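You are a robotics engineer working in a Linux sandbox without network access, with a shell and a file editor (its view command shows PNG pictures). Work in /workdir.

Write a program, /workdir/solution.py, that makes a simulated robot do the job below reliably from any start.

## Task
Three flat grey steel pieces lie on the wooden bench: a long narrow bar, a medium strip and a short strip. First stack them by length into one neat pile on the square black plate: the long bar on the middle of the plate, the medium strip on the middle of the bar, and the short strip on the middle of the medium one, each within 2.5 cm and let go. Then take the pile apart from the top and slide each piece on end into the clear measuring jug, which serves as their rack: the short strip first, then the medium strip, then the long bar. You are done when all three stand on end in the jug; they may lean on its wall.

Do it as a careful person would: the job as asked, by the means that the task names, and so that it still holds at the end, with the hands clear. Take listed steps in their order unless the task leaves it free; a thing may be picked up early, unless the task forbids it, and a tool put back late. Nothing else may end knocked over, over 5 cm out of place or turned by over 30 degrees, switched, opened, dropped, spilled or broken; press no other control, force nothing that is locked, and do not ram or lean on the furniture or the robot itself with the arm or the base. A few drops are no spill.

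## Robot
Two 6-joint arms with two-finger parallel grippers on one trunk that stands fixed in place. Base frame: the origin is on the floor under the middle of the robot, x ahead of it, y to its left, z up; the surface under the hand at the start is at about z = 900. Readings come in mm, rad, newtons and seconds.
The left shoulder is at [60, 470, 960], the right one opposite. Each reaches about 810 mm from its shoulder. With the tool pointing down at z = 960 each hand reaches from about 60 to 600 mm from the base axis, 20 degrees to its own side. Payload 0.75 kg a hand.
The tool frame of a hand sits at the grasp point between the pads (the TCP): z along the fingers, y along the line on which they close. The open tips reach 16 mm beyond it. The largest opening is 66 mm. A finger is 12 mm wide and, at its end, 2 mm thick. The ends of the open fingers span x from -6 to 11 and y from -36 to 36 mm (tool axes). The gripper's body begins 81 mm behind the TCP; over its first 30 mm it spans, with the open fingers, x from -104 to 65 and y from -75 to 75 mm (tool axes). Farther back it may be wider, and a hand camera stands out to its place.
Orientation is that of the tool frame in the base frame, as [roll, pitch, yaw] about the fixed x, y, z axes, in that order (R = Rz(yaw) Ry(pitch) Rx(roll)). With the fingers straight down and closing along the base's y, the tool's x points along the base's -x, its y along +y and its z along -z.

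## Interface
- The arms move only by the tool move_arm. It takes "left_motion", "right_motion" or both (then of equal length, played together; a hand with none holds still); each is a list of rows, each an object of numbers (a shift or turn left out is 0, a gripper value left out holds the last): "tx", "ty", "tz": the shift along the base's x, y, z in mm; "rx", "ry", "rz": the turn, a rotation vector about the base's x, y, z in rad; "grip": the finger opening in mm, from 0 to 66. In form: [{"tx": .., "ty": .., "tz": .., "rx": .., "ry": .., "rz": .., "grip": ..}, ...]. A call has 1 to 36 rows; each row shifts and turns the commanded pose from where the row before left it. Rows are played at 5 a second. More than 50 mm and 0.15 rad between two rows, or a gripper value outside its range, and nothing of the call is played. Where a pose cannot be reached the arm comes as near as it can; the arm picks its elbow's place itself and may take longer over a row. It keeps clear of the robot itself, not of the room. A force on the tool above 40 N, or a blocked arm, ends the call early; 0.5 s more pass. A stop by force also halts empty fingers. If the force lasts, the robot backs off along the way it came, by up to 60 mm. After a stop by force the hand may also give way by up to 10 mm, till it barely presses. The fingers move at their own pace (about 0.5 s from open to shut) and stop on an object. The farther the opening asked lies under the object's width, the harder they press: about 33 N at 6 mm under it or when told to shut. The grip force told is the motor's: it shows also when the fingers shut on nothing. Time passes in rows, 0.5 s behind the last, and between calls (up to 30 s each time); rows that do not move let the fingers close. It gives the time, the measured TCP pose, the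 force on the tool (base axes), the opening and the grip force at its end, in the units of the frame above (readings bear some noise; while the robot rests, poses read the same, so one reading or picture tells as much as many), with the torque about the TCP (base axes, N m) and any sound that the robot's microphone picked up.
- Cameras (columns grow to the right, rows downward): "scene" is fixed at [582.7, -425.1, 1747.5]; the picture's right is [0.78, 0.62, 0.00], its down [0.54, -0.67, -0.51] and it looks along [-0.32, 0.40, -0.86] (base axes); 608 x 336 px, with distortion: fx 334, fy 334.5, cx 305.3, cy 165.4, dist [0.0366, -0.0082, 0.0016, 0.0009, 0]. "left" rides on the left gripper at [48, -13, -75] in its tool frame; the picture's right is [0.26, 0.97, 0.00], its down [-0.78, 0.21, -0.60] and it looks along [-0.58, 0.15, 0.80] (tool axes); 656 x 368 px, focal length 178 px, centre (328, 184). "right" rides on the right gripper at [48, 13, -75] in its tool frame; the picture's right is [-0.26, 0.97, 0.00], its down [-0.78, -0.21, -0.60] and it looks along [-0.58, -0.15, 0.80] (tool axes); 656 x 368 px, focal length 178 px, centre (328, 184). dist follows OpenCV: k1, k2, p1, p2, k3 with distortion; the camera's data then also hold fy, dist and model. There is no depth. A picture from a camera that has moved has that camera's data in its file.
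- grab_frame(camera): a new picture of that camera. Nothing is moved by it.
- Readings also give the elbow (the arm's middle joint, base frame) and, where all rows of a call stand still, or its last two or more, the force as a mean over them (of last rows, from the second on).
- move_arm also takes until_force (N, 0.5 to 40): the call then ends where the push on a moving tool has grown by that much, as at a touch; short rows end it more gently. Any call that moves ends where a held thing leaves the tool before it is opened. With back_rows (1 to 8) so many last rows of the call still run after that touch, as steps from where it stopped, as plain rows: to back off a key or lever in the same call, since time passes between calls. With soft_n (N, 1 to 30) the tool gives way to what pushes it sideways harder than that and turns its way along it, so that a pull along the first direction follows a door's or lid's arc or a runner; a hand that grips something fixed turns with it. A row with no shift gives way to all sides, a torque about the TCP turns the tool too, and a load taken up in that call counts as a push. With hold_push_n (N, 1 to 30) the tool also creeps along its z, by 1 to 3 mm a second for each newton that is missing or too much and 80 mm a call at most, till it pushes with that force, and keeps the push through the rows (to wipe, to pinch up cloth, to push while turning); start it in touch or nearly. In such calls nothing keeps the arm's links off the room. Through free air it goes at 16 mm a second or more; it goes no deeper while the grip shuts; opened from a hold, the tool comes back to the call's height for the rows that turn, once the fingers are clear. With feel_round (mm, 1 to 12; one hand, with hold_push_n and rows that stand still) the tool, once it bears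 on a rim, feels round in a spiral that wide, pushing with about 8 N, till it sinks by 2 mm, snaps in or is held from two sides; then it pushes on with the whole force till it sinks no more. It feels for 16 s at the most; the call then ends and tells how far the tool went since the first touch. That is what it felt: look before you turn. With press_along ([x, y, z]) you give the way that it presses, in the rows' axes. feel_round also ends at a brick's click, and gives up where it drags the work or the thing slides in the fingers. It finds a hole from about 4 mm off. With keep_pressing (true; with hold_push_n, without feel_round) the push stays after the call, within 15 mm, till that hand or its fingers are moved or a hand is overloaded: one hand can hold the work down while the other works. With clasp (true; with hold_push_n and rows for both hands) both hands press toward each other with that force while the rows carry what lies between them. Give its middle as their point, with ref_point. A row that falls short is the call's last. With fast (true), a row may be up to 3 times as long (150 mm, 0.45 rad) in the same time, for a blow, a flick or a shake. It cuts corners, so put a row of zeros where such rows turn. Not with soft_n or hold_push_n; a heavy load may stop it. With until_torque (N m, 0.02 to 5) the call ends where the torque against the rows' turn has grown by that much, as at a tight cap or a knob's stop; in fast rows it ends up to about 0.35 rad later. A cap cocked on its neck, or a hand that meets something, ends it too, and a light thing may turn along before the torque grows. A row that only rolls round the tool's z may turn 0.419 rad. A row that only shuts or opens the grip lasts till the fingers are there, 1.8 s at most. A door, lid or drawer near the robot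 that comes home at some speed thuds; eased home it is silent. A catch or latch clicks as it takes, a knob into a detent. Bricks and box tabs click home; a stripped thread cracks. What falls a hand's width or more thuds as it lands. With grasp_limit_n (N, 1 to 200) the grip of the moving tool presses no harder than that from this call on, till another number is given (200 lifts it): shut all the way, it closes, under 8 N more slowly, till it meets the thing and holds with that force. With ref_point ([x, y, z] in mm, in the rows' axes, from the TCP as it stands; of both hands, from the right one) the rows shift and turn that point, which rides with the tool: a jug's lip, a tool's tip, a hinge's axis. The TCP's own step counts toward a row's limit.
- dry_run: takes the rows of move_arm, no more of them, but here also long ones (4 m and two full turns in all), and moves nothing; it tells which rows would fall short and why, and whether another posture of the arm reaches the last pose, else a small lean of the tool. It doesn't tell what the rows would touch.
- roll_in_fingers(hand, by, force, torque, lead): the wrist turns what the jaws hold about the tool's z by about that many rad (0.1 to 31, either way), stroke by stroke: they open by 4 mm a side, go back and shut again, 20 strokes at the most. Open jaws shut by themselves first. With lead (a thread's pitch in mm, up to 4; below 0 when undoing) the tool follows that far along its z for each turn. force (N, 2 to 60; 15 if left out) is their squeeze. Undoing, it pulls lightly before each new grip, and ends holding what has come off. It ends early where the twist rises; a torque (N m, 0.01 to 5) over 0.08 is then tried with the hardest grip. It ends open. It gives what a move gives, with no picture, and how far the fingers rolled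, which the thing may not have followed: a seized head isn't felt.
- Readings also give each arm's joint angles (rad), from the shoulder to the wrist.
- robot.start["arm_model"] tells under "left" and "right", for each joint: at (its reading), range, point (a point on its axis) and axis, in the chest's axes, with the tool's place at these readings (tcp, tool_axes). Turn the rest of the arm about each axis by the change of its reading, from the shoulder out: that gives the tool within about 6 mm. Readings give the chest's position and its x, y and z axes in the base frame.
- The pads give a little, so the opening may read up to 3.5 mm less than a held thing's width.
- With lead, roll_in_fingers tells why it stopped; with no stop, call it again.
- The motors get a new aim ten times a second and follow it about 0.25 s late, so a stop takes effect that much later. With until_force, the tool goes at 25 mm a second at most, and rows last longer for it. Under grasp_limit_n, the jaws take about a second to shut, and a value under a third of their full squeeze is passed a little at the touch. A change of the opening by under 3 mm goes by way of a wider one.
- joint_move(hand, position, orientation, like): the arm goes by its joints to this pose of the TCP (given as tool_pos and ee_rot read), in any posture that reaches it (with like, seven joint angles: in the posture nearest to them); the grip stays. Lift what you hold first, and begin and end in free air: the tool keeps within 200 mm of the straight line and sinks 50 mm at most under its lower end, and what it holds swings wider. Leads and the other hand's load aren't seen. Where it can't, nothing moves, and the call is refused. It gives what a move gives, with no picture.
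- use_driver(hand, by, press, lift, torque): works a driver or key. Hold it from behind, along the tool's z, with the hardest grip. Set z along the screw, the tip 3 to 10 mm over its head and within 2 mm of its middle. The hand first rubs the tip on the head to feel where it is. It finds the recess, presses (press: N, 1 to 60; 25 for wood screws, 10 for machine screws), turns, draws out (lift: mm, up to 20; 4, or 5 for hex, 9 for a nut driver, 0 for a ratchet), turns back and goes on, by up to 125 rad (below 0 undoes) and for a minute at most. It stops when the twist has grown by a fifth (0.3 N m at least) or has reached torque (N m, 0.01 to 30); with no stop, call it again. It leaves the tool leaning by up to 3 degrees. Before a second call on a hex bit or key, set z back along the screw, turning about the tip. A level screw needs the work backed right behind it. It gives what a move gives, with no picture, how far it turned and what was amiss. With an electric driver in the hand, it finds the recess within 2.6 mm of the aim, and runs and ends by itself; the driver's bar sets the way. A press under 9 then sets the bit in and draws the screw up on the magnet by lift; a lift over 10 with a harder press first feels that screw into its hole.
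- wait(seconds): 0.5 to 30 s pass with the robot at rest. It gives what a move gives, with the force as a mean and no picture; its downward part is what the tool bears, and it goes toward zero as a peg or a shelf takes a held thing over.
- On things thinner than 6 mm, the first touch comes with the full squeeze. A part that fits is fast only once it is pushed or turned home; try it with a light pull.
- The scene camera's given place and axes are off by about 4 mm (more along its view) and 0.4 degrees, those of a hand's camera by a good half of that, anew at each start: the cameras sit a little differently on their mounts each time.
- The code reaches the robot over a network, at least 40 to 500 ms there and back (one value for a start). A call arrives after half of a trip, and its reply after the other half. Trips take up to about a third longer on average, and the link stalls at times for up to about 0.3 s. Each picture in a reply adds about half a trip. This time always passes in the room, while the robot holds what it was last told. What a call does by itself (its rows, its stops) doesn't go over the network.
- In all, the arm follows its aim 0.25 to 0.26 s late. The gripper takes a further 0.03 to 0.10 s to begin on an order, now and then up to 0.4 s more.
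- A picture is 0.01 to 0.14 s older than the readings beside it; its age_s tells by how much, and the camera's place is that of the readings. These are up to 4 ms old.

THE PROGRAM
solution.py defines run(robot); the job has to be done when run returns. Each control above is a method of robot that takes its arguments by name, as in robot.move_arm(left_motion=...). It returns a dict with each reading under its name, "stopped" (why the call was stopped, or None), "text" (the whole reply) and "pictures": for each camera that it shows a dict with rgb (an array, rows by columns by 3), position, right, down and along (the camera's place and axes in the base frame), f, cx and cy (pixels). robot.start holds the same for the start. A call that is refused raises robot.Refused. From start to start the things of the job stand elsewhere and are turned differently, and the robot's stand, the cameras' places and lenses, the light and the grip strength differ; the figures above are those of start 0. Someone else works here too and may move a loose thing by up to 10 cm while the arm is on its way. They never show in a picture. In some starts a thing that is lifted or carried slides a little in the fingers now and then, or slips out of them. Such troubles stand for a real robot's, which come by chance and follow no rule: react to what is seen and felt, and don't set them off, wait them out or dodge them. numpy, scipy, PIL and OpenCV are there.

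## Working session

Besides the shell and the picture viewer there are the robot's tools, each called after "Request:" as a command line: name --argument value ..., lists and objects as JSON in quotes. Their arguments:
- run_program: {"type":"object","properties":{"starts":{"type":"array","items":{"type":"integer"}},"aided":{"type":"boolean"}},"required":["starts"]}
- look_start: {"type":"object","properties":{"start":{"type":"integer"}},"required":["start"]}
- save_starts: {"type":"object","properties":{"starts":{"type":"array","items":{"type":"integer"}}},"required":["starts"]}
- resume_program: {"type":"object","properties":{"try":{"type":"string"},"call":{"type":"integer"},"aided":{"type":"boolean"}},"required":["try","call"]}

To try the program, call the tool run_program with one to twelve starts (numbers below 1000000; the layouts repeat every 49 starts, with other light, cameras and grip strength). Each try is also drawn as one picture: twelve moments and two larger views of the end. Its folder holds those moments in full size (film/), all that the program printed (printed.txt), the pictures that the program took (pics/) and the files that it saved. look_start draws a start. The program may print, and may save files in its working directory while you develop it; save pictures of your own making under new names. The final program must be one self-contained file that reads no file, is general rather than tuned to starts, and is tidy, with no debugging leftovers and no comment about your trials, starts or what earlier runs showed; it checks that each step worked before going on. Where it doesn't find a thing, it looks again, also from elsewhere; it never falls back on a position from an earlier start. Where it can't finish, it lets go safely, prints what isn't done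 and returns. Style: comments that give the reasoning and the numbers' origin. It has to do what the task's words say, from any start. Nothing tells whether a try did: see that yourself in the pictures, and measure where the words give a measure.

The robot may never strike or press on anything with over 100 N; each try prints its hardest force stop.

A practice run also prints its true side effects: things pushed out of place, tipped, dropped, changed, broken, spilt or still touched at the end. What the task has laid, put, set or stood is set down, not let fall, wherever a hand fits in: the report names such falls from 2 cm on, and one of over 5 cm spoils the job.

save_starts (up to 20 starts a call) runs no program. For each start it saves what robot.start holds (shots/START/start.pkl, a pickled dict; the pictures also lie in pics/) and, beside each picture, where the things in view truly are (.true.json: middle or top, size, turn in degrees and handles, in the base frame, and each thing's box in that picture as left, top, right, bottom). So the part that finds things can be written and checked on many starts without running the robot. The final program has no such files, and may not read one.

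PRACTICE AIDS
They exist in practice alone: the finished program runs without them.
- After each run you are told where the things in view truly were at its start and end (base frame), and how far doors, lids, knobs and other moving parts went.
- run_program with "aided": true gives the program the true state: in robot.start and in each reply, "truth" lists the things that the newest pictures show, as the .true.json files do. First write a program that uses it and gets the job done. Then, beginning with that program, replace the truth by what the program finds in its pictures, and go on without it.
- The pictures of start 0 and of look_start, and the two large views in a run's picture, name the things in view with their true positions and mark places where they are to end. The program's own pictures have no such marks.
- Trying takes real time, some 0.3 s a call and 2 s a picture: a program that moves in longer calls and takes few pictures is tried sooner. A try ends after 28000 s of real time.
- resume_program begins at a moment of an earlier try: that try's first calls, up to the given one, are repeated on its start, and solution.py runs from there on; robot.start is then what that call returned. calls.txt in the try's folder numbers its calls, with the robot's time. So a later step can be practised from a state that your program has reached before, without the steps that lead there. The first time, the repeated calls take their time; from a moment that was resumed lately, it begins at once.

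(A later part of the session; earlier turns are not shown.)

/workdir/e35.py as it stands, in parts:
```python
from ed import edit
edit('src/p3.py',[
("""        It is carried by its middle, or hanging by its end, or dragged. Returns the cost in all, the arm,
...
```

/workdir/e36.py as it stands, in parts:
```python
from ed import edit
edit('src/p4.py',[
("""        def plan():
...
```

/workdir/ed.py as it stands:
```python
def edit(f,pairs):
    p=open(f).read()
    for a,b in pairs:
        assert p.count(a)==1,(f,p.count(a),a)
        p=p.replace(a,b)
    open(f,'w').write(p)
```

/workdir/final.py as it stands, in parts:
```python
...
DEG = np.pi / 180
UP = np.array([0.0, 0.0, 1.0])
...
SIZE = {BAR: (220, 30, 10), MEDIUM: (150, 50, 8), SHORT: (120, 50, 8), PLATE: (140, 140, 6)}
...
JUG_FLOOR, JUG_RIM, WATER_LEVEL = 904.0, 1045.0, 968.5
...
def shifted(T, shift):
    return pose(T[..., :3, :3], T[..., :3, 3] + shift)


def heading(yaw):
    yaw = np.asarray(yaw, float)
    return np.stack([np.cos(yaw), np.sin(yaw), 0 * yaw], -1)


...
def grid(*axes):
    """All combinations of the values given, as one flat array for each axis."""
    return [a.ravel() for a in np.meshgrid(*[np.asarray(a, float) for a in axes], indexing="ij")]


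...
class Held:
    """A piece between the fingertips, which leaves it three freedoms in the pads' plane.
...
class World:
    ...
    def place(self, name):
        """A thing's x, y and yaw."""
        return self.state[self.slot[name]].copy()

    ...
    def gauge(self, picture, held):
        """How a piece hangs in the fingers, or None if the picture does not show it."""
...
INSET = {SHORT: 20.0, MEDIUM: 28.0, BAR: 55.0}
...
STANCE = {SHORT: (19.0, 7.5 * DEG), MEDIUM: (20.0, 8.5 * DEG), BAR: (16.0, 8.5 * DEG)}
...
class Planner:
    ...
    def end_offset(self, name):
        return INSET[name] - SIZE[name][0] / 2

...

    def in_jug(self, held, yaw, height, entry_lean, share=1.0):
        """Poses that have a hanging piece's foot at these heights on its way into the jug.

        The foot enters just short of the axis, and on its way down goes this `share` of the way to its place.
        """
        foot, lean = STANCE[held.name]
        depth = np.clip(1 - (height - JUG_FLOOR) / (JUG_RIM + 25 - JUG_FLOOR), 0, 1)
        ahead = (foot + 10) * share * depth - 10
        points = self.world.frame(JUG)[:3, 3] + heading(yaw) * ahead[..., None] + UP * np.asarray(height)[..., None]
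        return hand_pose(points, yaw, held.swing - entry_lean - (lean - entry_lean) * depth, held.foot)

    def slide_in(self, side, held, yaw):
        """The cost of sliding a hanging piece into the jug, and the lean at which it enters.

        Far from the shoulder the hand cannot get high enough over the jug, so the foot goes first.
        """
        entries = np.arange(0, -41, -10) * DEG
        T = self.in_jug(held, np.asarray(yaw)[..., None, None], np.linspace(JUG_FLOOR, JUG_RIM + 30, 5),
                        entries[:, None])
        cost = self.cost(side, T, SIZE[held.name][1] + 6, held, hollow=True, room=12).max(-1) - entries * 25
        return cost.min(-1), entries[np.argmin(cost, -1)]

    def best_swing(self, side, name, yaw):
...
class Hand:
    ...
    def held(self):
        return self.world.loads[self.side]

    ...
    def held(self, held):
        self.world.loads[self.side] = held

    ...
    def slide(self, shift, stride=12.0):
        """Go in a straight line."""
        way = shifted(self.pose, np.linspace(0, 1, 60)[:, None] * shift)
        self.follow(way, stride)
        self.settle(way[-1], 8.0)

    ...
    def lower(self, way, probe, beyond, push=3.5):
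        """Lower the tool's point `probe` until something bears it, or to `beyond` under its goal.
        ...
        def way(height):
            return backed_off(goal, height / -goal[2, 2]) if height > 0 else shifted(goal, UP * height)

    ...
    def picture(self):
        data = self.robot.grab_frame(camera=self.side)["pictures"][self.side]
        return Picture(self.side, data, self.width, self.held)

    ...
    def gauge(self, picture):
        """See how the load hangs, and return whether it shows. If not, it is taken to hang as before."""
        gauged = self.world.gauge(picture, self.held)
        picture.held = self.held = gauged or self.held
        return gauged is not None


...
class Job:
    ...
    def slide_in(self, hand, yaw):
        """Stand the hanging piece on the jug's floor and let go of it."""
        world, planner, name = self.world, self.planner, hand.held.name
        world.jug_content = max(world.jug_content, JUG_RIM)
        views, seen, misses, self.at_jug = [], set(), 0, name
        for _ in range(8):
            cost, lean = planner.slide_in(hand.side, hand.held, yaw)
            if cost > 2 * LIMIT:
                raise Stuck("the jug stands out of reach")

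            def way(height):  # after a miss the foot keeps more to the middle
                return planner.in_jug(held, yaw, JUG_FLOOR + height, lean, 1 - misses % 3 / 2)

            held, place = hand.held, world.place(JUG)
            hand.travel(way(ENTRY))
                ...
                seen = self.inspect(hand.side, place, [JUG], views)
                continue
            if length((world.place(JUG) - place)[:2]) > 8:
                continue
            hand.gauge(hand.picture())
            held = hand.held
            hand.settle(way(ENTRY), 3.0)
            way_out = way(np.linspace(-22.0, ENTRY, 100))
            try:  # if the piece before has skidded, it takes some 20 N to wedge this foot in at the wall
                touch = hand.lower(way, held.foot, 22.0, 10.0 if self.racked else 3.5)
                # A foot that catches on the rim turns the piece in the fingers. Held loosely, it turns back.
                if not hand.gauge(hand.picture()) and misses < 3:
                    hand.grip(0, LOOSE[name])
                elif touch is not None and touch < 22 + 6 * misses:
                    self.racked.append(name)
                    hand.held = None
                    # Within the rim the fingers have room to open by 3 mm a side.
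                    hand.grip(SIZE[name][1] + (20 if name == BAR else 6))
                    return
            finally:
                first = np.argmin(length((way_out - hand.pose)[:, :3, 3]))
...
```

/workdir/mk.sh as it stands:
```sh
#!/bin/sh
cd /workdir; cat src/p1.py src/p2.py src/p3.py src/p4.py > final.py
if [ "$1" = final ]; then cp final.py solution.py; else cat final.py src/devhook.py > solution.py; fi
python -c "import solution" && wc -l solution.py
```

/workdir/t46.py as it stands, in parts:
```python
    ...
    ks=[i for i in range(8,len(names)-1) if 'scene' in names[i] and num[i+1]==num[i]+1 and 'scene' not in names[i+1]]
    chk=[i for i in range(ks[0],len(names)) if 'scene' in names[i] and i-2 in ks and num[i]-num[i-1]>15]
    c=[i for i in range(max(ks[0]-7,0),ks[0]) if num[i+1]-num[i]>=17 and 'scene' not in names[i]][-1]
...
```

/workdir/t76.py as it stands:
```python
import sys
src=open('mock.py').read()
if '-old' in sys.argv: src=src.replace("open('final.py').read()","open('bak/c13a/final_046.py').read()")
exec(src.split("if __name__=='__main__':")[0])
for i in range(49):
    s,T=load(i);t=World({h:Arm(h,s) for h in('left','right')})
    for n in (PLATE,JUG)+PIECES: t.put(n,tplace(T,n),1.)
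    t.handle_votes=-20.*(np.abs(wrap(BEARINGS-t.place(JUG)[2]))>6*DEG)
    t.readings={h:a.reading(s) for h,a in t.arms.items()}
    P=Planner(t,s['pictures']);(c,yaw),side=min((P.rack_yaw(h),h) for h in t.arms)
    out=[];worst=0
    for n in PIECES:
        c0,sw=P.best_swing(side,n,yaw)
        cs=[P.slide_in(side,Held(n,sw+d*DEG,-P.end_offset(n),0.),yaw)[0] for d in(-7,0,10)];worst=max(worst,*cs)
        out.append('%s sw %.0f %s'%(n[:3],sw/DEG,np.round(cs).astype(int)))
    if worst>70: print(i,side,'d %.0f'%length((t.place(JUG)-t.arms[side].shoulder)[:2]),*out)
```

View /workdir/dev/a.png

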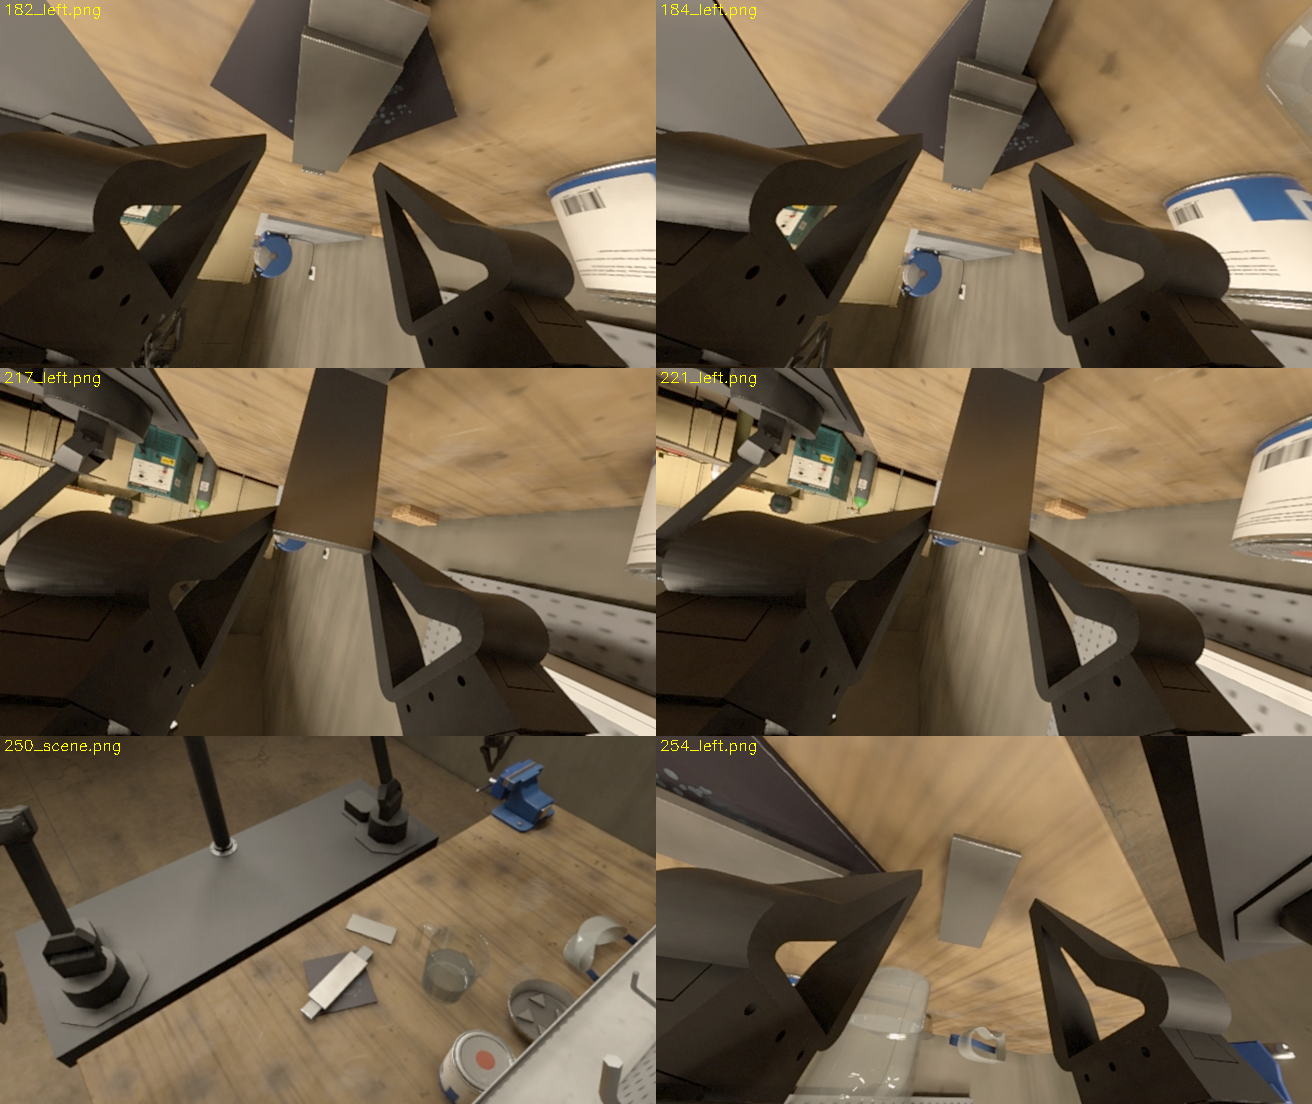

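```bash
cd /workdir && export OMP_NUM_THREADS=1 && cat > e37.py <<'EOF'
from ed import edit
edit('src/p3.py',[
("""    def in_jug(self, held, yaw, height, entry_lean, share=1.0):
""","""    def in_jug(self, held, yaw, height, entry_lean, foot, lean):
"""),
("""        The foot enters just short of the axis, and on its way down goes this `share` of the way to its place.
        \"\"\"
        foot, lean = STANCE[held.name]
""","""        It enters just short of the axis, and on its way down takes on the stance `foot` and `lean`.
        \"\"\"
"""),
("(foot + 10) * share * depth - 10","(foot + 10) * depth - 10"),
("""into the jug, and the lean at which it enters.

        Far from the shoulder the hand cannot get high enough over the jug, so the foot goes first.
        \"\"\"
        entries = np.arange(0, -41, -10) * DEG
        T = self.in_jug(held, np.asarray(yaw)[..., None, None], np.linspace(JUG_FLOOR, JUG_RIM + 30, 5),
                        entries[:, None])
        cost = self.cost(side, T, SIZE[held.name][1] + 6, held, hollow=True, room=12).max(-1) - entries * 25
        return cost.min(-1), entries[np.argmin(cost, -1)]
""","""into the jug, the lean at which it enters, and its stance.

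        Far from the shoulder the hand cannot get high enough over the jug, so the foot goes first.
        Where reach or room is lacking for the usual stance, the foot or the whole piece stays nearer.
        \"\"\"
        (foot, lean), below = STANCE[held.name], SIZE[held.name][0] - INSET[held.name]
        entries, nearer, foot_alone = grid(np.arange(0, -41, -10) * DEG, [0, 12, 24], [0, 1])
        ways = np.array([entries, foot - nearer, lean + foot_alone * nearer / below])
        T = self.in_jug(held, np.asarray(yaw)[..., None, None], np.linspace(JUG_FLOOR, JUG_RIM + 30, 5),
                        *ways[..., None])
        cost = self.cost(side, T, SIZE[held.name][1] + 6, held, hollow=True, room=12).max(-1)
        cost += 30 * (nearer > 0) + nearer - entries * 25
        return cost.min(-1), *ways[:, np.argmin(cost, -1)]
"""),
])
edit('src/p4.py',[
("cost, lean = planner.slide_in(hand.side, hand.held, yaw)","cost, entry_lean, foot, lean = planner.slide_in(hand.side, hand.held, yaw)"),
("JUG_FLOOR + height, lean, 1 - misses % 3 / 2)","JUG_FLOOR + height, entry_lean, min(foot, 20 - misses % 3 * 15), lean)"),
])
edit('t76.py',[("cs=[P.slide_in(side,Held(n,sw+d*DEG,-P.end_offset(n),0.),yaw)[0] for d in(-7,0,10)]","rs=[P.slide_in(side,Held(n,sw+d*DEG,-P.end_offset(n),0.),yaw) for d in(-7,0,10)];cs=[r[0] for r in rs]"),
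("np.round(cs).astype(int))","' '.join('%.0f(%.0f,%.0f)'%(r[0],r[2],r[3]/DEG) for r in rs))"),
("if worst>70:","if i in(0,4,2,12,14,17,18,21,26,36,41):"),("for i in range(49):","for i in (0,4,2,12,14,17,18,21,26,36,41):")])
EOF
python e37.py && cat src/p1.py src/p2.py src/p3.py src/p4.py > final.py && awk 'length>120{print FNR}' final.py; time python t76.py
```

```text
0 left d 500 lon sw 34 19(16,8) 4(16,8) 3(16,8) med sw 41 44(20,8) 37(20,8) 42(20,8) sho sw 41 37(19,7) 32(19,7) 97(-5,21)
4 left d 334 lon sw 20 4(16,8) 0(16,8) 0(16,8) med sw 41 44(20,8) 37(20,8) 42(20,8) sho sw 34 55(19,7) 37(19,7) 87(7,14)
2 left d 606 lon sw 69 5(16,8) 2(16,8) 99(-8,17) med sw 55 53(8,8) 34(20,8) 88(-4,20) sho sw 41 131(7,7) 56(19,7) 107(7,14)
12 left d 593 lon sw 62 4(16,8) 1(16,8) 55(-8,17) med sw 55 37(20,8) 33(20,8) 86(-4,20) sho sw 41 91(19,7) 40(19,7) 102(7,14)
14 left d 577 lon sw 55 17(16,8) 4(16,8) 0(16,8) med sw 48 51(8,8) 35(20,8) 32(20,8) sho sw 41 64(19,7) 37(19,7) 102(7,14)
17 left d 619 lon sw 69 23(16,8) 12(16,8) 55(-8,8) med sw 55 85(8,8) 70(20,8) 103(8,14) sho sw 48 137(-5,7) 111(19,7) 97(19,7)
18 left d 629 lon sw 69 24(16,8) 15(16,8) 120(-8,17) med sw 55 87(8,8) 54(20,8) 105(8,14) sho sw 48 137(-5,7) 109(19,7) 97(19,7)
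21 left d 607 lon sw 69 6(16,8) 2(16,8) 99(-8,17) med sw 55 54(8,8) 34(20,8) 89(-4,20) sho sw 41 134(7,7) 58(19,7) 108(7,14)
26 left d 596 lon sw 62 6(16,8) 2(16,8) 55(-8,17) med sw 55 39(20,8) 33(20,8) 86(-4,20) sho sw 41 98(7,7) 42(19,7) 103(7,14)
36 left d 600 lon sw 62 11(16,8) 4(16,8) 54(4,13) med sw 55 45(20,8) 33(20,8) 86(-4,20) sho sw 41 108(7,7) 45(19,7) 104(7,14)
41 left d 652 lon sw 69 64(16,8) 30(16,8) 122(-8,17) med sw 62 105(-4,8) 96(20,8) 195(-4,20) sho sw 62 138(19,7) 121(19,7) 174(-5,21)
real	0m7.017s
user	0m6.537s
sys	0m0.162s
```

```bash
cd /workdir && export OMP_NUM_THREADS=1 && ./mk.sh final && mkdir -p bak/c14d && cp src/*.py final.py bak/c14d/ && (timeout 200 python mock.py 16 21 1 -n > o1.txt 2>&1 & timeout 200 python mock.py 36 41 1 -n > o2.txt 2>&1; wait); cut -c1-200 o1.txt o2.txt
```

```text
2347 solution.py
```

Request:
run_program --starts '[504,507,508,511,516,522,526,527,531,541,551,580]'

```text
start 504: the program ran to its end; ended at 923 s after 686 calls; force stops 0; side effects: none; picture: runs/053_start504/film.png
truly, at the start (base frame, mm): sawn flat bar middle [375.0, -354.0, 905.0], turned 180.0 degrees; scaly cover plate middle [413.0, -209.0, 903.0], turned -178.0 degrees; long butt strip middle [360.0, -441.0, 904.0], turned 180.0 degrees; short butt strip middle [477.0, 199.0, 904.0], turned 180.0 degrees; vice jaw middle [255.0, 720.0, 970.0], slid to -0.0 (shut 0.0, open 80.0); safety goggles middle [760.0, 400.0, 937.0], turned -90.0 degrees; sanding block middle [700.0, -516.0, 915.0], turned 180.0 degrees; water jug middle [429.0, 9.0, 972.0], turned -30.0 degrees
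truly, at the end (base frame, mm): sawn flat bar middle [430.0, 34.0, 1001.0], turned 53.0 degrees; scaly cover plate middle [413.0, -209.0, 903.0], turned -178.0 degrees; long butt strip middle [425.0, 28.0, 971.0], turned 53.0 degrees; short butt strip middle [436.0, 42.0, 962.0], turned 53.0 degrees
truly, parts that move: vice jaw slides from 0 (shut) to 80 (open) mm: -0 at the start, -0 to -0 on the way, -0 at the end; left fitting bench drawer slides from 0 (shut) to 415 (open) mm: 0 at the start, 0 to 0 on the way, 0 at the end; right fitting bench drawer slides from 0 (shut) to 415 (open) mm: 0 at the start, 0 to 0 on the way, 0 at the end; vice screw bar turns from 0 (shut) to 200 (open) degrees: -0 at the start, -0 to -0 on the way, -0 at the end
Trying again: the short strip has slipped out of the fingers.
Trying again: the short strip has slipped out of the fingers.
Trying again: the short strip has slipped out of the fingers.
Trying again: the short strip has slipped out of the fingers.
Trying again: not found: short strip.
Trying again: the short strip does not lie at the height thought.
Done: the pile was built, and all three pieces stand in the jug.

start 507: the program ran to its end; ended at 989 s after 651 calls; force stops 0; side effects: none; picture: runs/053_start507/film.png
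truly, at the start (base frame, mm): sawn flat bar middle [637.0, -246.0, 905.0], turned -180.0 degrees; scaly cover plate middle [612.0, -94.0, 903.0], turned -158.0 degrees; long butt strip middle [562.0, -341.0, 904.0], turned -180.0 degrees; short butt strip middle [607.0, 320.0, 904.0], turned -180.0 degrees; water jug middle [596.0, 189.0, 972.0], turned 170.0 degrees
truly, at the end (base frame, mm): sawn flat bar middle [625.0, 180.0, 1001.0], turned 153.0 degrees; scaly cover plate middle [612.0, -94.0, 903.0], turned -159.0 degrees; long butt strip middle [624.0, 188.0, 970.0], turned 139.0 degrees; short butt strip middle [626.0, 185.0, 956.0], turned -43.0 degrees
truly, parts that move: vice jaw slides from 0 (shut) to 80 (open) mm: -0 at the start, -0 to -0 on the way, -0 at the end; right fitting bench drawer slides from 0 (shut) to 415 (open) mm: 0 at the start, 0 to 0 on the way, 0 at the end; left fitting bench drawer slides from 0 (shut) to 415 (open) mm: 0 at the start, 0 to 0 on the way, 0 at the end; vice screw bar turns from 0 (shut) to 200 (open) degrees: -0 at the start, -0 to -0 on the way, -0 at the end
Trying again: the medium strip leaves a finger no room to come down.
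Trying again: the medium strip has slipped out of the fingers.
Done: the pile was built, and all three pieces stand in the jug.

start 508: the program ran to its end; ended at 473 s after 387 calls; force stops 0; side effects: none; picture: runs/053_start508/film.png
truly, at the start (base frame, mm): sawn flat bar middle [348.0, -215.0, 905.0], turned 180.0 degrees; scaly cover plate middle [366.0, -95.0, 903.0], turned 8.0 degrees; long butt strip middle [416.0, -377.0, 904.0], turned 180.0 degrees; short butt strip middle [326.0, 281.0, 904.0], turned 180.0 degrees; water jug middle [538.0, 51.0, 972.0], turned -104.0 degrees
truly, at the end (base frame, mm): sawn flat bar middle [554.0, 53.0, 1001.0], turned 140.0 degrees; scaly cover plate middle [366.0, -95.0, 903.0], turned 8.0 degrees; long butt strip middle [547.0, 58.0, 970.0], turned 140.0 degrees; short butt strip middle [550.0, 55.0, 957.0], turned -41.0 degrees
truly, parts that move: vice jaw slides from 0 (shut) to 80 (open) mm: -0 at the start, -0 to -0 on the way, -0 at the end; vice screw bar turns from 0 (shut) to 200 (open) degrees: -0 at the start, -0 to -0 on the way, -0 at the end; left fitting bench drawer slides from 0 (shut) to 415 (open) mm: 0 at the start, 0 to 0 on the way, 0 at the end
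Done: the pile was built, and all three pieces stand in the jug.

start 511: the program ran to its end; ended at 540 s after 414 calls; force stops 0; side effects: none; picture: runs/053_start511/film.png
truly, at the start (base frame, mm): sawn flat bar middle [475.0, -256.0, 905.0], turned -180.0 degrees; scaly cover plate middle [325.0, -127.0, 903.0], turned -142.0 degrees; long butt strip middle [476.0, -331.0, 904.0], turned -180.0 degrees; short butt strip middle [492.0, 282.0, 904.0], turned -180.0 degrees; water jug middle [534.0, 72.0, 972.0], turned -72.0 degrees
truly, at the end (base frame, mm): sawn flat bar middle [543.0, 80.0, 1001.0], turned 155.0 degrees; scaly cover plate middle [325.0, -127.0, 903.0], turned -142.0 degrees; long butt strip middle [536.0, 84.0, 970.0], turned 156.0 degrees; short butt strip middle [547.0, 79.0, 960.0], turned -24.0 degrees; vice jaw middle [255.0, 670.0, 970.0], slid to -0.0 (shut 0.0, open 80.0); vice screw bar middle [180.0, 670.0, 946.0], turned to -0.0 degrees (shut 0.0, open 200.0)
truly, parts that move: vice jaw slides from 0 (shut) to 80 (open) mm: -0 at the start, -0 to -0 on the way, -0 at the end; vice screw bar turns from 0 (shut) to 200 (open) degrees: -0 at the start, -0 to -0 on the way, -0 at the end
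Trying again: the short strip has slipped out of the fingers.
Done: the pile was built, and all three pieces stand in the jug.

start 516: the program ran to its end; ended at 498 s after 368 calls; force stops 0; side effects: none; picture: runs/053_start516/film.png
truly, at the start (base frame, mm): sawn flat bar middle [478.0, -208.0, 905.0], turned 180.0 degrees; scaly cover plate middle [319.0, -73.0, 903.0], turned -4.0 degrees; long butt strip middle [379.0, -378.0, 904.0], turned 180.0 degrees; short butt strip middle [477.0, 230.0, 904.0], turned 180.0 degrees; water jug middle [490.0, 48.0, 972.0], turned -107.0 degrees
truly, at the end (base frame, mm): sawn flat bar middle [514.0, 46.0, 1019.0], turned 140.0 degrees; scaly cover plate middle [319.0, -73.0, 903.0], turned -4.0 degrees; long butt strip middle [500.0, 55.0, 979.0], turned 135.0 degrees; short butt strip middle [500.0, 56.0, 951.0], turned -46.0 degrees
truly, parts that move: vice jaw slides from 0 (shut) to 80 (open) mm: -0 at the start, -0 to -0 on the way, -0 at the end; vice screw bar turns from 0 (shut) to 200 (open) degrees: -0 at the start, -0 to -0 on the way, -0 at the end
Done: the pile was built, and all three pieces stand in the jug.

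start 522: the program ran to its end; ended at 775 s after 609 calls; force stops 0; side effects: none; picture: runs/053_start522/film.png
truly, at the start (base frame, mm): sawn flat bar middle [511.0, -278.0, 905.0], turned -180.0 degrees; scaly cover plate middle [525.0, -123.0, 903.0], turned 27.0 degrees; long butt strip middle [495.0, -432.0, 904.0], turned -180.0 degrees; short butt strip middle [473.0, 171.0, 904.0], turned -180.0 degrees; water jug middle [495.0, 60.0, 972.0], turned 0.0 degrees
truly, at the end (base frame, mm): sawn flat bar middle [491.0, 49.0, 1002.0], turned 136.0 degrees; scaly cover plate middle [526.0, -125.0, 903.0], turned 27.0 degrees; long butt strip middle [490.0, 50.0, 973.0], turned 136.0 degrees; short butt strip middle [498.0, 42.0, 961.0], turned -45.0 degrees
truly, parts that move: vice jaw slides from 0 (shut) to 80 (open) mm: -0 at the start, -0 to -0 on the way, -0 at the end; vice screw bar turns from 0 (shut) to 200 (open) degrees: -0 at the start, -0 to -0 on the way, -0 at the end
Trying again: the long bar does not lie as it did.
Done: the pile was built, and all three pieces stand in the jug.

start 526: the program ran to its end; ended at 685 s after 481 calls; force stops 0; side effects: none; picture: runs/053_start526/film.png
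truly, at the start (base frame, mm): sawn flat bar middle [544.0, -322.0, 905.0], turned -180.0 degrees; scaly cover plate middle [403.0, -167.0, 903.0], turned 111.0 degrees; long butt strip middle [512.0, -389.0, 904.0], turned -180.0 degrees; short butt strip middle [381.0, 199.0, 904.0], turned -180.0 degrees; jug top [453.0, 16.0, 904.0], turned 19.0 degrees; water jug middle [467.0, 21.0, 972.0], turned 19.0 degrees; vice jaw middle [305.0, 770.0, 970.0], slid to -0.0 (shut 0.0, open 80.0); vice screw bar middle [230.0, 770.0, 946.0], turned to -0.0 degrees (shut 0.0, open 200.0)
truly, at the end (base frame, mm): sawn flat bar middle [459.0, 29.0, 1002.0], turned 50.0 degrees; scaly cover plate middle [403.0, -167.0, 903.0], turned 111.0 degrees; long butt strip middle [456.0, 23.0, 971.0], turned 51.0 degrees; short butt strip middle [470.0, 39.0, 963.0], turned -129.0 degrees; vice jaw middle [305.0, 770.0, 970.0], slid to -0.0 (shut 0.0, open 80.0); vice screw bar middle [230.0, 770.0, 946.0], turned to -0.0 degrees (shut 0.0, open 200.0)
truly, parts that move: vice jaw slides from 0 (shut) to 80 (open) mm: -0 at the start, -0 to -0 on the way, -0 at the end; vice screw bar turns from 0 (shut) to 200 (open) degrees: -0 at the start, -0 to -0 on the way, -0 at the end
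Trying again: the short strip does not lie as it did.
Trying again: the short strip leaves a finger no room to come down.
Done: the pile was built, and all three pieces stand in the jug.

start 527: the program ran to its end; ended at 510 s after 468 calls; force stops 0; side effects: none; picture: runs/053_start527/film.png
truly, at the start (base frame, mm): sawn flat bar middle [555.0, -193.0, 905.0], turned -180.0 degrees; scaly cover plate middle [441.0, -89.0, 903.0], turned -90.0 degrees; long butt strip middle [518.0, -383.0, 904.0], turned -180.0 degrees; short butt strip middle [409.0, 235.0, 904.0], turned -180.0 degrees; water jug middle [486.0, 86.0, 972.0], turned -176.0 degrees
truly, at the end (base frame, mm): sawn flat bar middle [516.0, 73.0, 1002.0], turned -40.0 degrees; scaly cover plate middle [441.0, -89.0, 903.0], turned -90.0 degrees; long butt strip middle [511.0, 80.0, 971.0], turned -40.0 degrees; short butt strip middle [531.0, 65.0, 963.0], turned -40.0 degrees
truly, parts that move: vice jaw slides from 0 (shut) to 80 (open) mm: -0 at the start, -0 to -0 on the way, -0 at the end; vice screw bar turns from 0 (shut) to 200 (open) degrees: -0 at the start, -0 to -0 on the way, -0 at the end
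Trying again: the medium strip has slipped out of the fingers.
Trying again: the medium strip has slipped out of the fingers.
Done: the pile was built, and all three pieces stand in the jug.

start 531: the program ran to its end; ended at 833 s after 633 calls; force stops 0; side effects: none; picture: runs/053_start531/film.png
truly, at the start (base frame, mm): sawn flat bar middle [567.0, -322.0, 905.0], turned 180.0 degrees; scaly cover plate middle [555.0, -199.0, 903.0], turned -153.0 degrees; long butt strip middle [388.0, -398.0, 904.0], turned 180.0 degrees; short butt strip middle [515.0, 238.0, 904.0], turned 180.0 degrees; water jug middle [579.0, 52.0, 972.0], turned -33.0 degrees; right fitting bench drawer middle [498.0, -179.0, 778.0], slid to 0.0 (shut 0.0, open 415.0)
truly, at the end (base frame, mm): sawn flat bar middle [582.0, 50.0, 1001.0], turned 141.0 degrees; scaly cover plate middle [555.0, -199.0, 903.0], turned -153.0 degrees; long butt strip middle [576.0, 55.0, 970.0], turned 141.0 degrees; short butt strip middle [584.0, 49.0, 960.0], turned -39.0 degrees
truly, parts that move: right fitting bench drawer slides from 0 (shut) to 415 (open) mm: 0 at the start, 0 to 0 on the way, 0 at the end; left fitting bench drawer slides from 0 (shut) to 415 (open) mm: 0 at the start, 0 to 0 on the way, 0 at the end; vice jaw slides from 0 (shut) to 80 (open) mm: -0 at the start, -0 to -0 on the way, -0 at the end; vice screw bar turns from 0 (shut) to 200 (open) degrees: -0 at the start, -0 to -0 on the way, -0 at the end
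Trying again: the medium strip has slipped out of the fingers.
Trying again: the short strip has slipped out of the fingers.
Trying again: the short strip has slipped out of the fingers.
Done: the pile was built, and all three pieces stand in the jug.

start 541: the program ran to its end; ended at 434 s after 399 calls; force stops 0; side effects: none; picture: runs/053_start541/film.png
truly, at the start (base frame, mm): sawn flat bar middle [397.0, -174.0, 905.0], turned 180.0 degrees; scaly cover plate middle [432.0, -25.0, 903.0], turned -23.0 degrees; long butt strip middle [430.0, -238.0, 904.0], turned 180.0 degrees; short butt strip middle [369.0, 313.0, 904.0], turned 180.0 degrees; water jug middle [566.0, 159.0, 972.0], turned -179.0 degrees
truly, at the end (base frame, mm): sawn flat bar middle [597.0, 134.0, 1008.0], turned 126.0 degrees; scaly cover plate middle [432.0, -25.0, 903.0], turned -23.0 degrees; long butt strip middle [597.0, 137.0, 975.0], turned 126.0 degrees; short butt strip middle [603.0, 131.0, 963.0], turned -54.0 degrees
truly, parts that move: vice jaw slides from 0 (shut) to 80 (open) mm: -0 at the start, -0 to -0 on the way, -0 at the end; vice screw bar turns from 0 (shut) to 200 (open) degrees: -0 at the start, -0 to -0 on the way, -0 at the end
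Done: the pile was built, and all three pieces stand in the jug.

start 551: the program ran to its end; ended at 529 s after 460 calls; force stops 0; side effects: none; picture: runs/053_start551/film.png
truly, at the start (base frame, mm): sawn flat bar middle [516.0, -243.0, 905.0], turned -180.0 degrees; scaly cover plate middle [427.0, -117.0, 903.0], turned -98.0 degrees; long butt strip middle [533.0, -408.0, 904.0], turned -180.0 degrees; short butt strip middle [345.0, 179.0, 904.0], turned -180.0 degrees; water jug middle [478.0, 60.0, 972.0], turned -166.0 degrees; sanding block middle [700.0, -474.0, 915.0], turned -180.0 degrees
truly, at the end (base frame, mm): sawn flat bar middle [504.0, 54.0, 1001.0], turned -44.0 degrees; scaly cover plate middle [427.0, -117.0, 903.0], turned -97.0 degrees; long butt strip middle [499.0, 60.0, 971.0], turned -43.0 degrees; short butt strip middle [511.0, 49.0, 962.0], turned -43.0 degrees
truly, parts that move: vice jaw slides from 0 (shut) to 80 (open) mm: -0 at the start, -0 to -0 on the way, -0 at the end
Trying again: the short strip does not lie at the height thought.
Done: the pile was built, and all three pieces stand in the jug.

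start 580: the program ran to its end; ended at 960 s after 606 calls; force stops 0; side effects: none; picture: runs/053_start580/film.png
truly, at the start (base frame, mm): sawn flat bar middle [567.0, -322.0, 905.0], turned 180.0 degrees; scaly cover plate middle [555.0, -199.0, 903.0], turned -153.0 degrees; long butt strip middle [388.0, -398.0, 904.0], turned 180.0 degrees; short butt strip middle [515.0, 238.0, 904.0], turned 180.0 degrees; water jug middle [579.0, 52.0, 972.0], turned -33.0 degrees; right fitting bench drawer middle [498.0, -179.0, 778.0], slid to 0.0 (shut 0.0, open 415.0)
truly, at the end (base frame, mm): sawn flat bar middle [586.0, 53.0, 1005.0], turned 148.0 degrees; scaly cover plate middle [555.0, -199.0, 903.0], turned -153.0 degrees; long butt strip middle [572.0, 56.0, 969.0], turned 139.0 degrees
truly, parts that move: right fitting bench drawer slides from 0 (shut) to 415 (open) mm: 0 at the start, 0 to 0 on the way, 0 at the end; left fitting bench drawer slides from 0 (shut) to 415 (open) mm: 0 at the start, 0 to 0 on the way, 0 at the end; vice jaw slides from 0 (shut) to 80 (open) mm: -0 at the start, -0 to -0 on the way, -0 at the end; vice screw bar turns from 0 (shut) to 200 (open) degrees: -0 at the start, -0 to -0 on the way, -0 at the end
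Trying again: the medium strip has slipped out of the fingers.
Trying again: the medium strip has slipped out of the fingers.
Done: the pile was built, and all three pieces stand in the jug.
```

```bash
cd /workdir && export OMP_NUM_THREADS=1 && cp solution.py bak/c14d/final_053.py && for s in 516 580; do ls runs/053_start$s/pics/*.png | xargs -n1 basename | sed 's/.png//' | tail -42 | tr '\n' ' '; echo; done; sed -i 's/and i-2 in ks and num\[i\]-num\[i-1\]>15\]/and i-3 in ks and num[i-1]-num[i-2]>15]/' t46.py && python t46.py 'runs/053*' "{504:(413,-209,-178,430,34),507:(612,-94,-159,625,180),508:(366,-95,8,554,53),511:(325,-127,-142,543,80),516:(319,-73,-4,514,46),522:(526,-125,27,491,49),526:(403,-167,111,459,29),527:(441,-89,-90,516,73),531:(555,-199,-153,582,50),541:(432,-25,-23,597,134),551:(427,-117,-97,504,54),580:(555,-199,-153,586,53)}"
```

```text
019_right 028_left 033_left 042_right 054_right 063_right 064_scene 069_right 074_right 090_right 095_right 107_right 116_right 117_scene 133_right 142_left 154_left 162_left 178_left 180_left 199_left 206_left 212_scene 213_left 240_left 250_scene 254_left 274_left 282_left 285_left 290_scene 291_left 323_left 333_scene 337_left 357_left 363_left 367_left 373_scene 374_left 397_left 407_scene 
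272_right 273_scene 287_right 290_right 316_right 324_right 339_right 347_left 359_left 365_left 370_scene 374_left 378_scene 379_left 401_left 411_scene 415_right 436_right 443_right 457_right 464_left 474_left 481_left 486_scene 490_left 494_scene 495_left 519_left 529_scene 533_right 553_right 561_right 577_right 584_left 599_left 605_left 610_scene 614_left 618_scene 619_left 644_left 654_scene 
504 offsets mm (bar, medium, short) [1.1, 2.8, 2.2]Traceback (most recent call last):
  File "/workdir/t46.py", line 15, in <module>
    c=[i for i in range(max(ks[0]-7,0),ks[0]) if num[i+1]-num[i]>=17 and 'scene' not in names[i]][-1]
      ~~~~~~~~~~~~~~~~~~~~~~~~~~~~~~~~~~~~~~~~~~~~~~~~~~~~~~~~~~~~~~~~~~~~~~~~~~~~~~~~~~~~~~~~~~~^^^^
IndexError: list index out of range
```

View /workdir/dev/end.png

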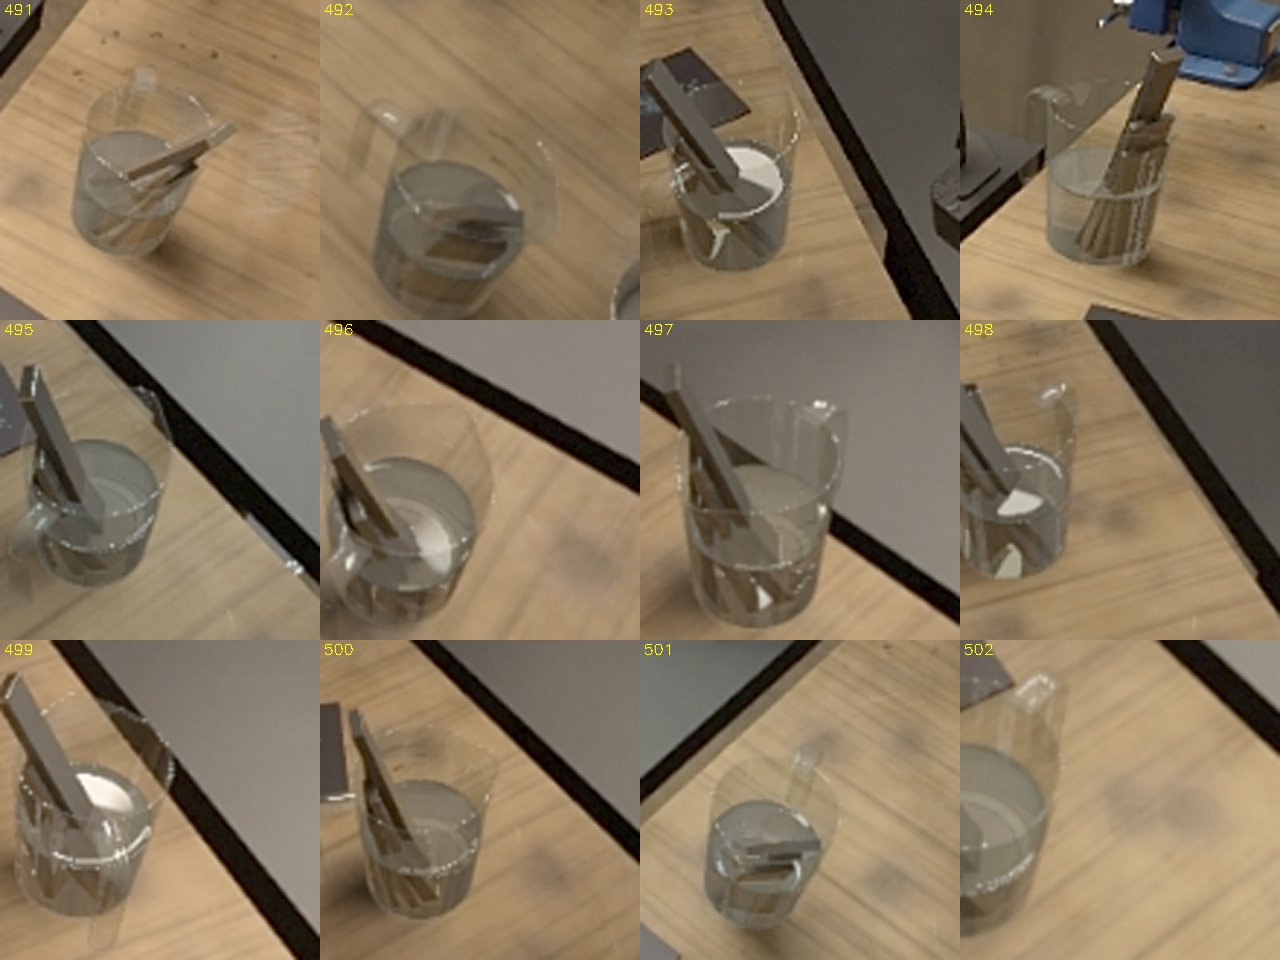

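View /workdir/runs/053_start516/film.png

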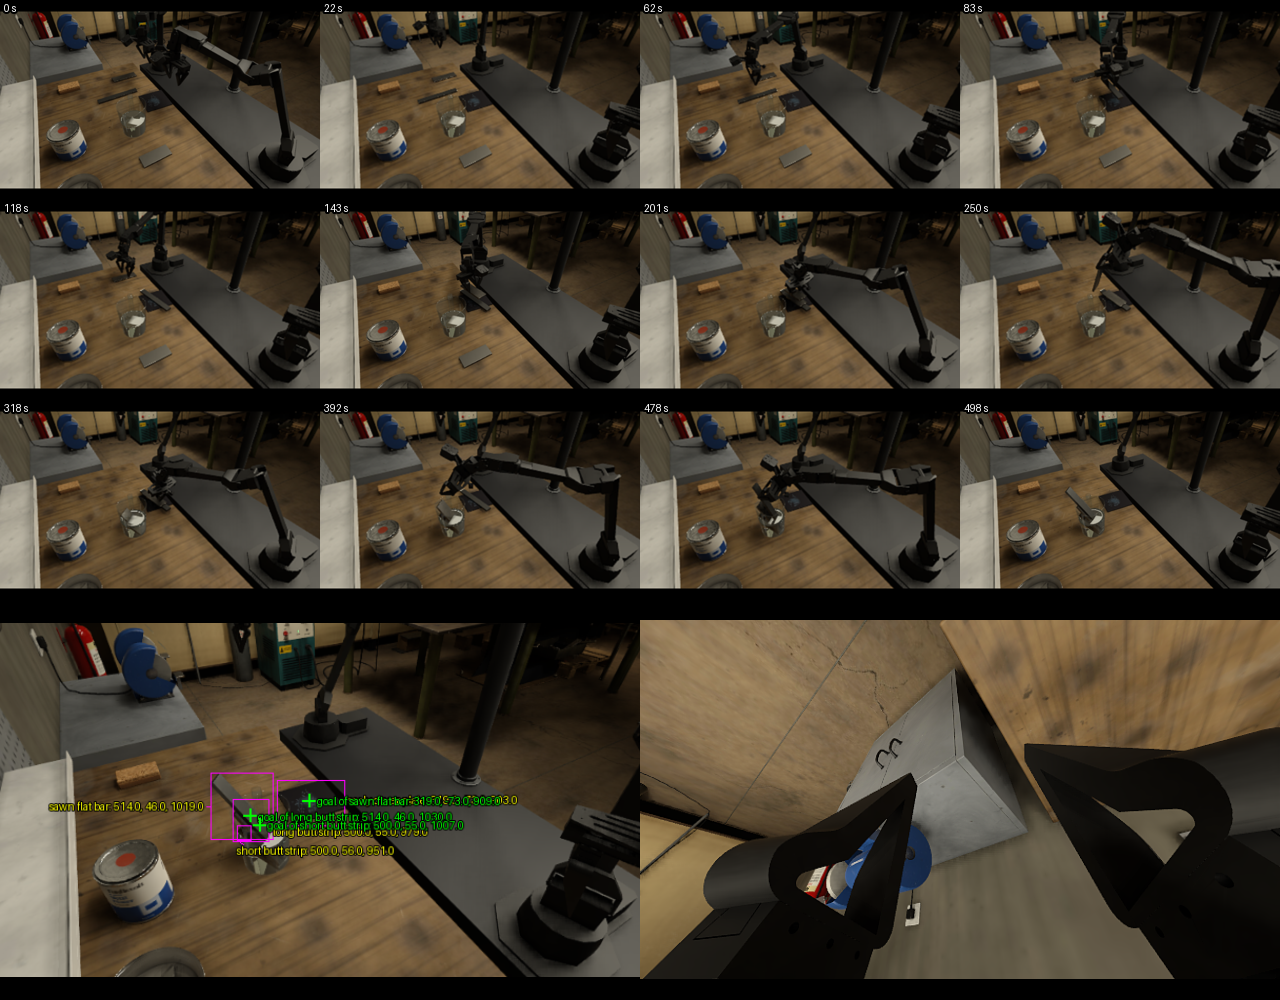

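```bash
cd /workdir && cmp solution.py bak/c14d/final_053.py && export OMP_NUM_THREADS=1 && grep -n -A28 "def gauge" src/p2.py | cut -c1-130 && cat > e38.py <<'EOF'
from ed import edit
edit('src/p4.py',[
("""            try:  # if the piece before has skidded, it takes some 20 N to wedge this foot in at the wall
                touch = hand.lower(way, held.foot, 22.0, 10.0 if self.racked else 3.5)
                # A foot that catches on the rim turns the piece in the fingers. Held loosely, it turns back.
                if not hand.gauge(hand.picture()) and misses < 3:
""","""            try:  # it takes up to 20 N to get a foot down past the piece before it
                touch = hand.lower(way, held.foot, 22.0, 10.0 if self.racked else 3.5)
                shows = hand.gauge(hand.picture())
                if self.racked and hand.held.swing - held.swing > 18 * DEG:
                    # That piece had skidded, and has led the foot to the near wall. From a nearer hand it wedges in.
                    nearer = -25 * heading(yaw)
                    hand.slide(nearer + 15 * UP, 5.0)
                    touch = hand.lower(lambda height: shifted(way(height), nearer), held.foot, 22.0, 10.0)
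                # A foot that catches on the rim turns the piece in the fingers. Held loosely, it turns back.
                if not shows and misses < 3:
"""),
])
EOF
python e38.py && ./mk.sh && echo 'STANCE[SHORT]=(-12.,11.5*DEG)' >> solution.py && python -c "import solution"; awk 'length>120{print FNR}' final.py
```

```text
765:    def gauge(self, picture, held):
766-        """How a piece hangs in the fingers, or None if the picture does not show it."""
767-        name, picture.held = held.name, None
768-        camera = np.linalg.inv(self.tool(picture)) @ self.camera(picture)
769-        blind = picture.blind(camera, picture.foreground(), 4)
770-        # The hand's camera sees the piece's underside, and both edges of the end it holds.
771-        under, over = (rectangle(name, [z * SIZE[name][2] / 2] * 4) for z in (-1, 1))
772-        outline = Outline(name, under + [over[2]], picture.any_edge, 12)
773-        swing, ahead, above = grid(held.swing + np.arange(-30, 27, 2) * DEG, held.ahead + np.arange(-10, 25, 1.5),
774-                                   np.arange(-10.5, 4, 1.5))
775-        frames = Held(name, swing, ahead, above).frame
776-        middles = outline.points.mean(1)
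777-        # The probes lie 3 px to either side of an edge, since the piece may hang a little askew.
778-        aside = outline.outward * length(carry(held.frame, middles) - camera[:3, 3])[:, None] * 3 / picture.focal[0]
779-        inner, outer = (picture.pixels(camera, carry(frames, middles + s * aside)) for s in (-1, 1))
780-        contrast = picture.any_edge(sample(picture.rgb, inner), sample(picture.rgb, outer))
781-        best = np.argmax(np.where(sample(blind, inner) + sample(blind, outer) < 0.2, contrast, 0.4).sum(1))
782-
783-        def view(v):
784-            return outline.seen(picture, camera, nudged(Held(name, *v[:3]).frame, [0, v[3], 0, v[4], 0, v[5]]))
785-
786-        def misfit(v):  # in units of the half pixel that an edge is good to, and of the spread
787-            return np.r_[((view(v)[0].mean(1) - goal) * normals).sum(1)[good] / 0.5, (v - prior) / spread]
788-
789-        spread = np.array([0.3, 10, 3, 1, 0.02, 0.02])
790-        fit = prior = np.array([swing[best], ahead[best], above[best], 0, 0, 0])
791-        for reach in (4, 3, 2):
792-            pixels, normals = view(fit)
793-            offsets, strength, shown = picture.snap(pixels, normals, reach, outline.contrast, blind)
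2441 solution.py
```

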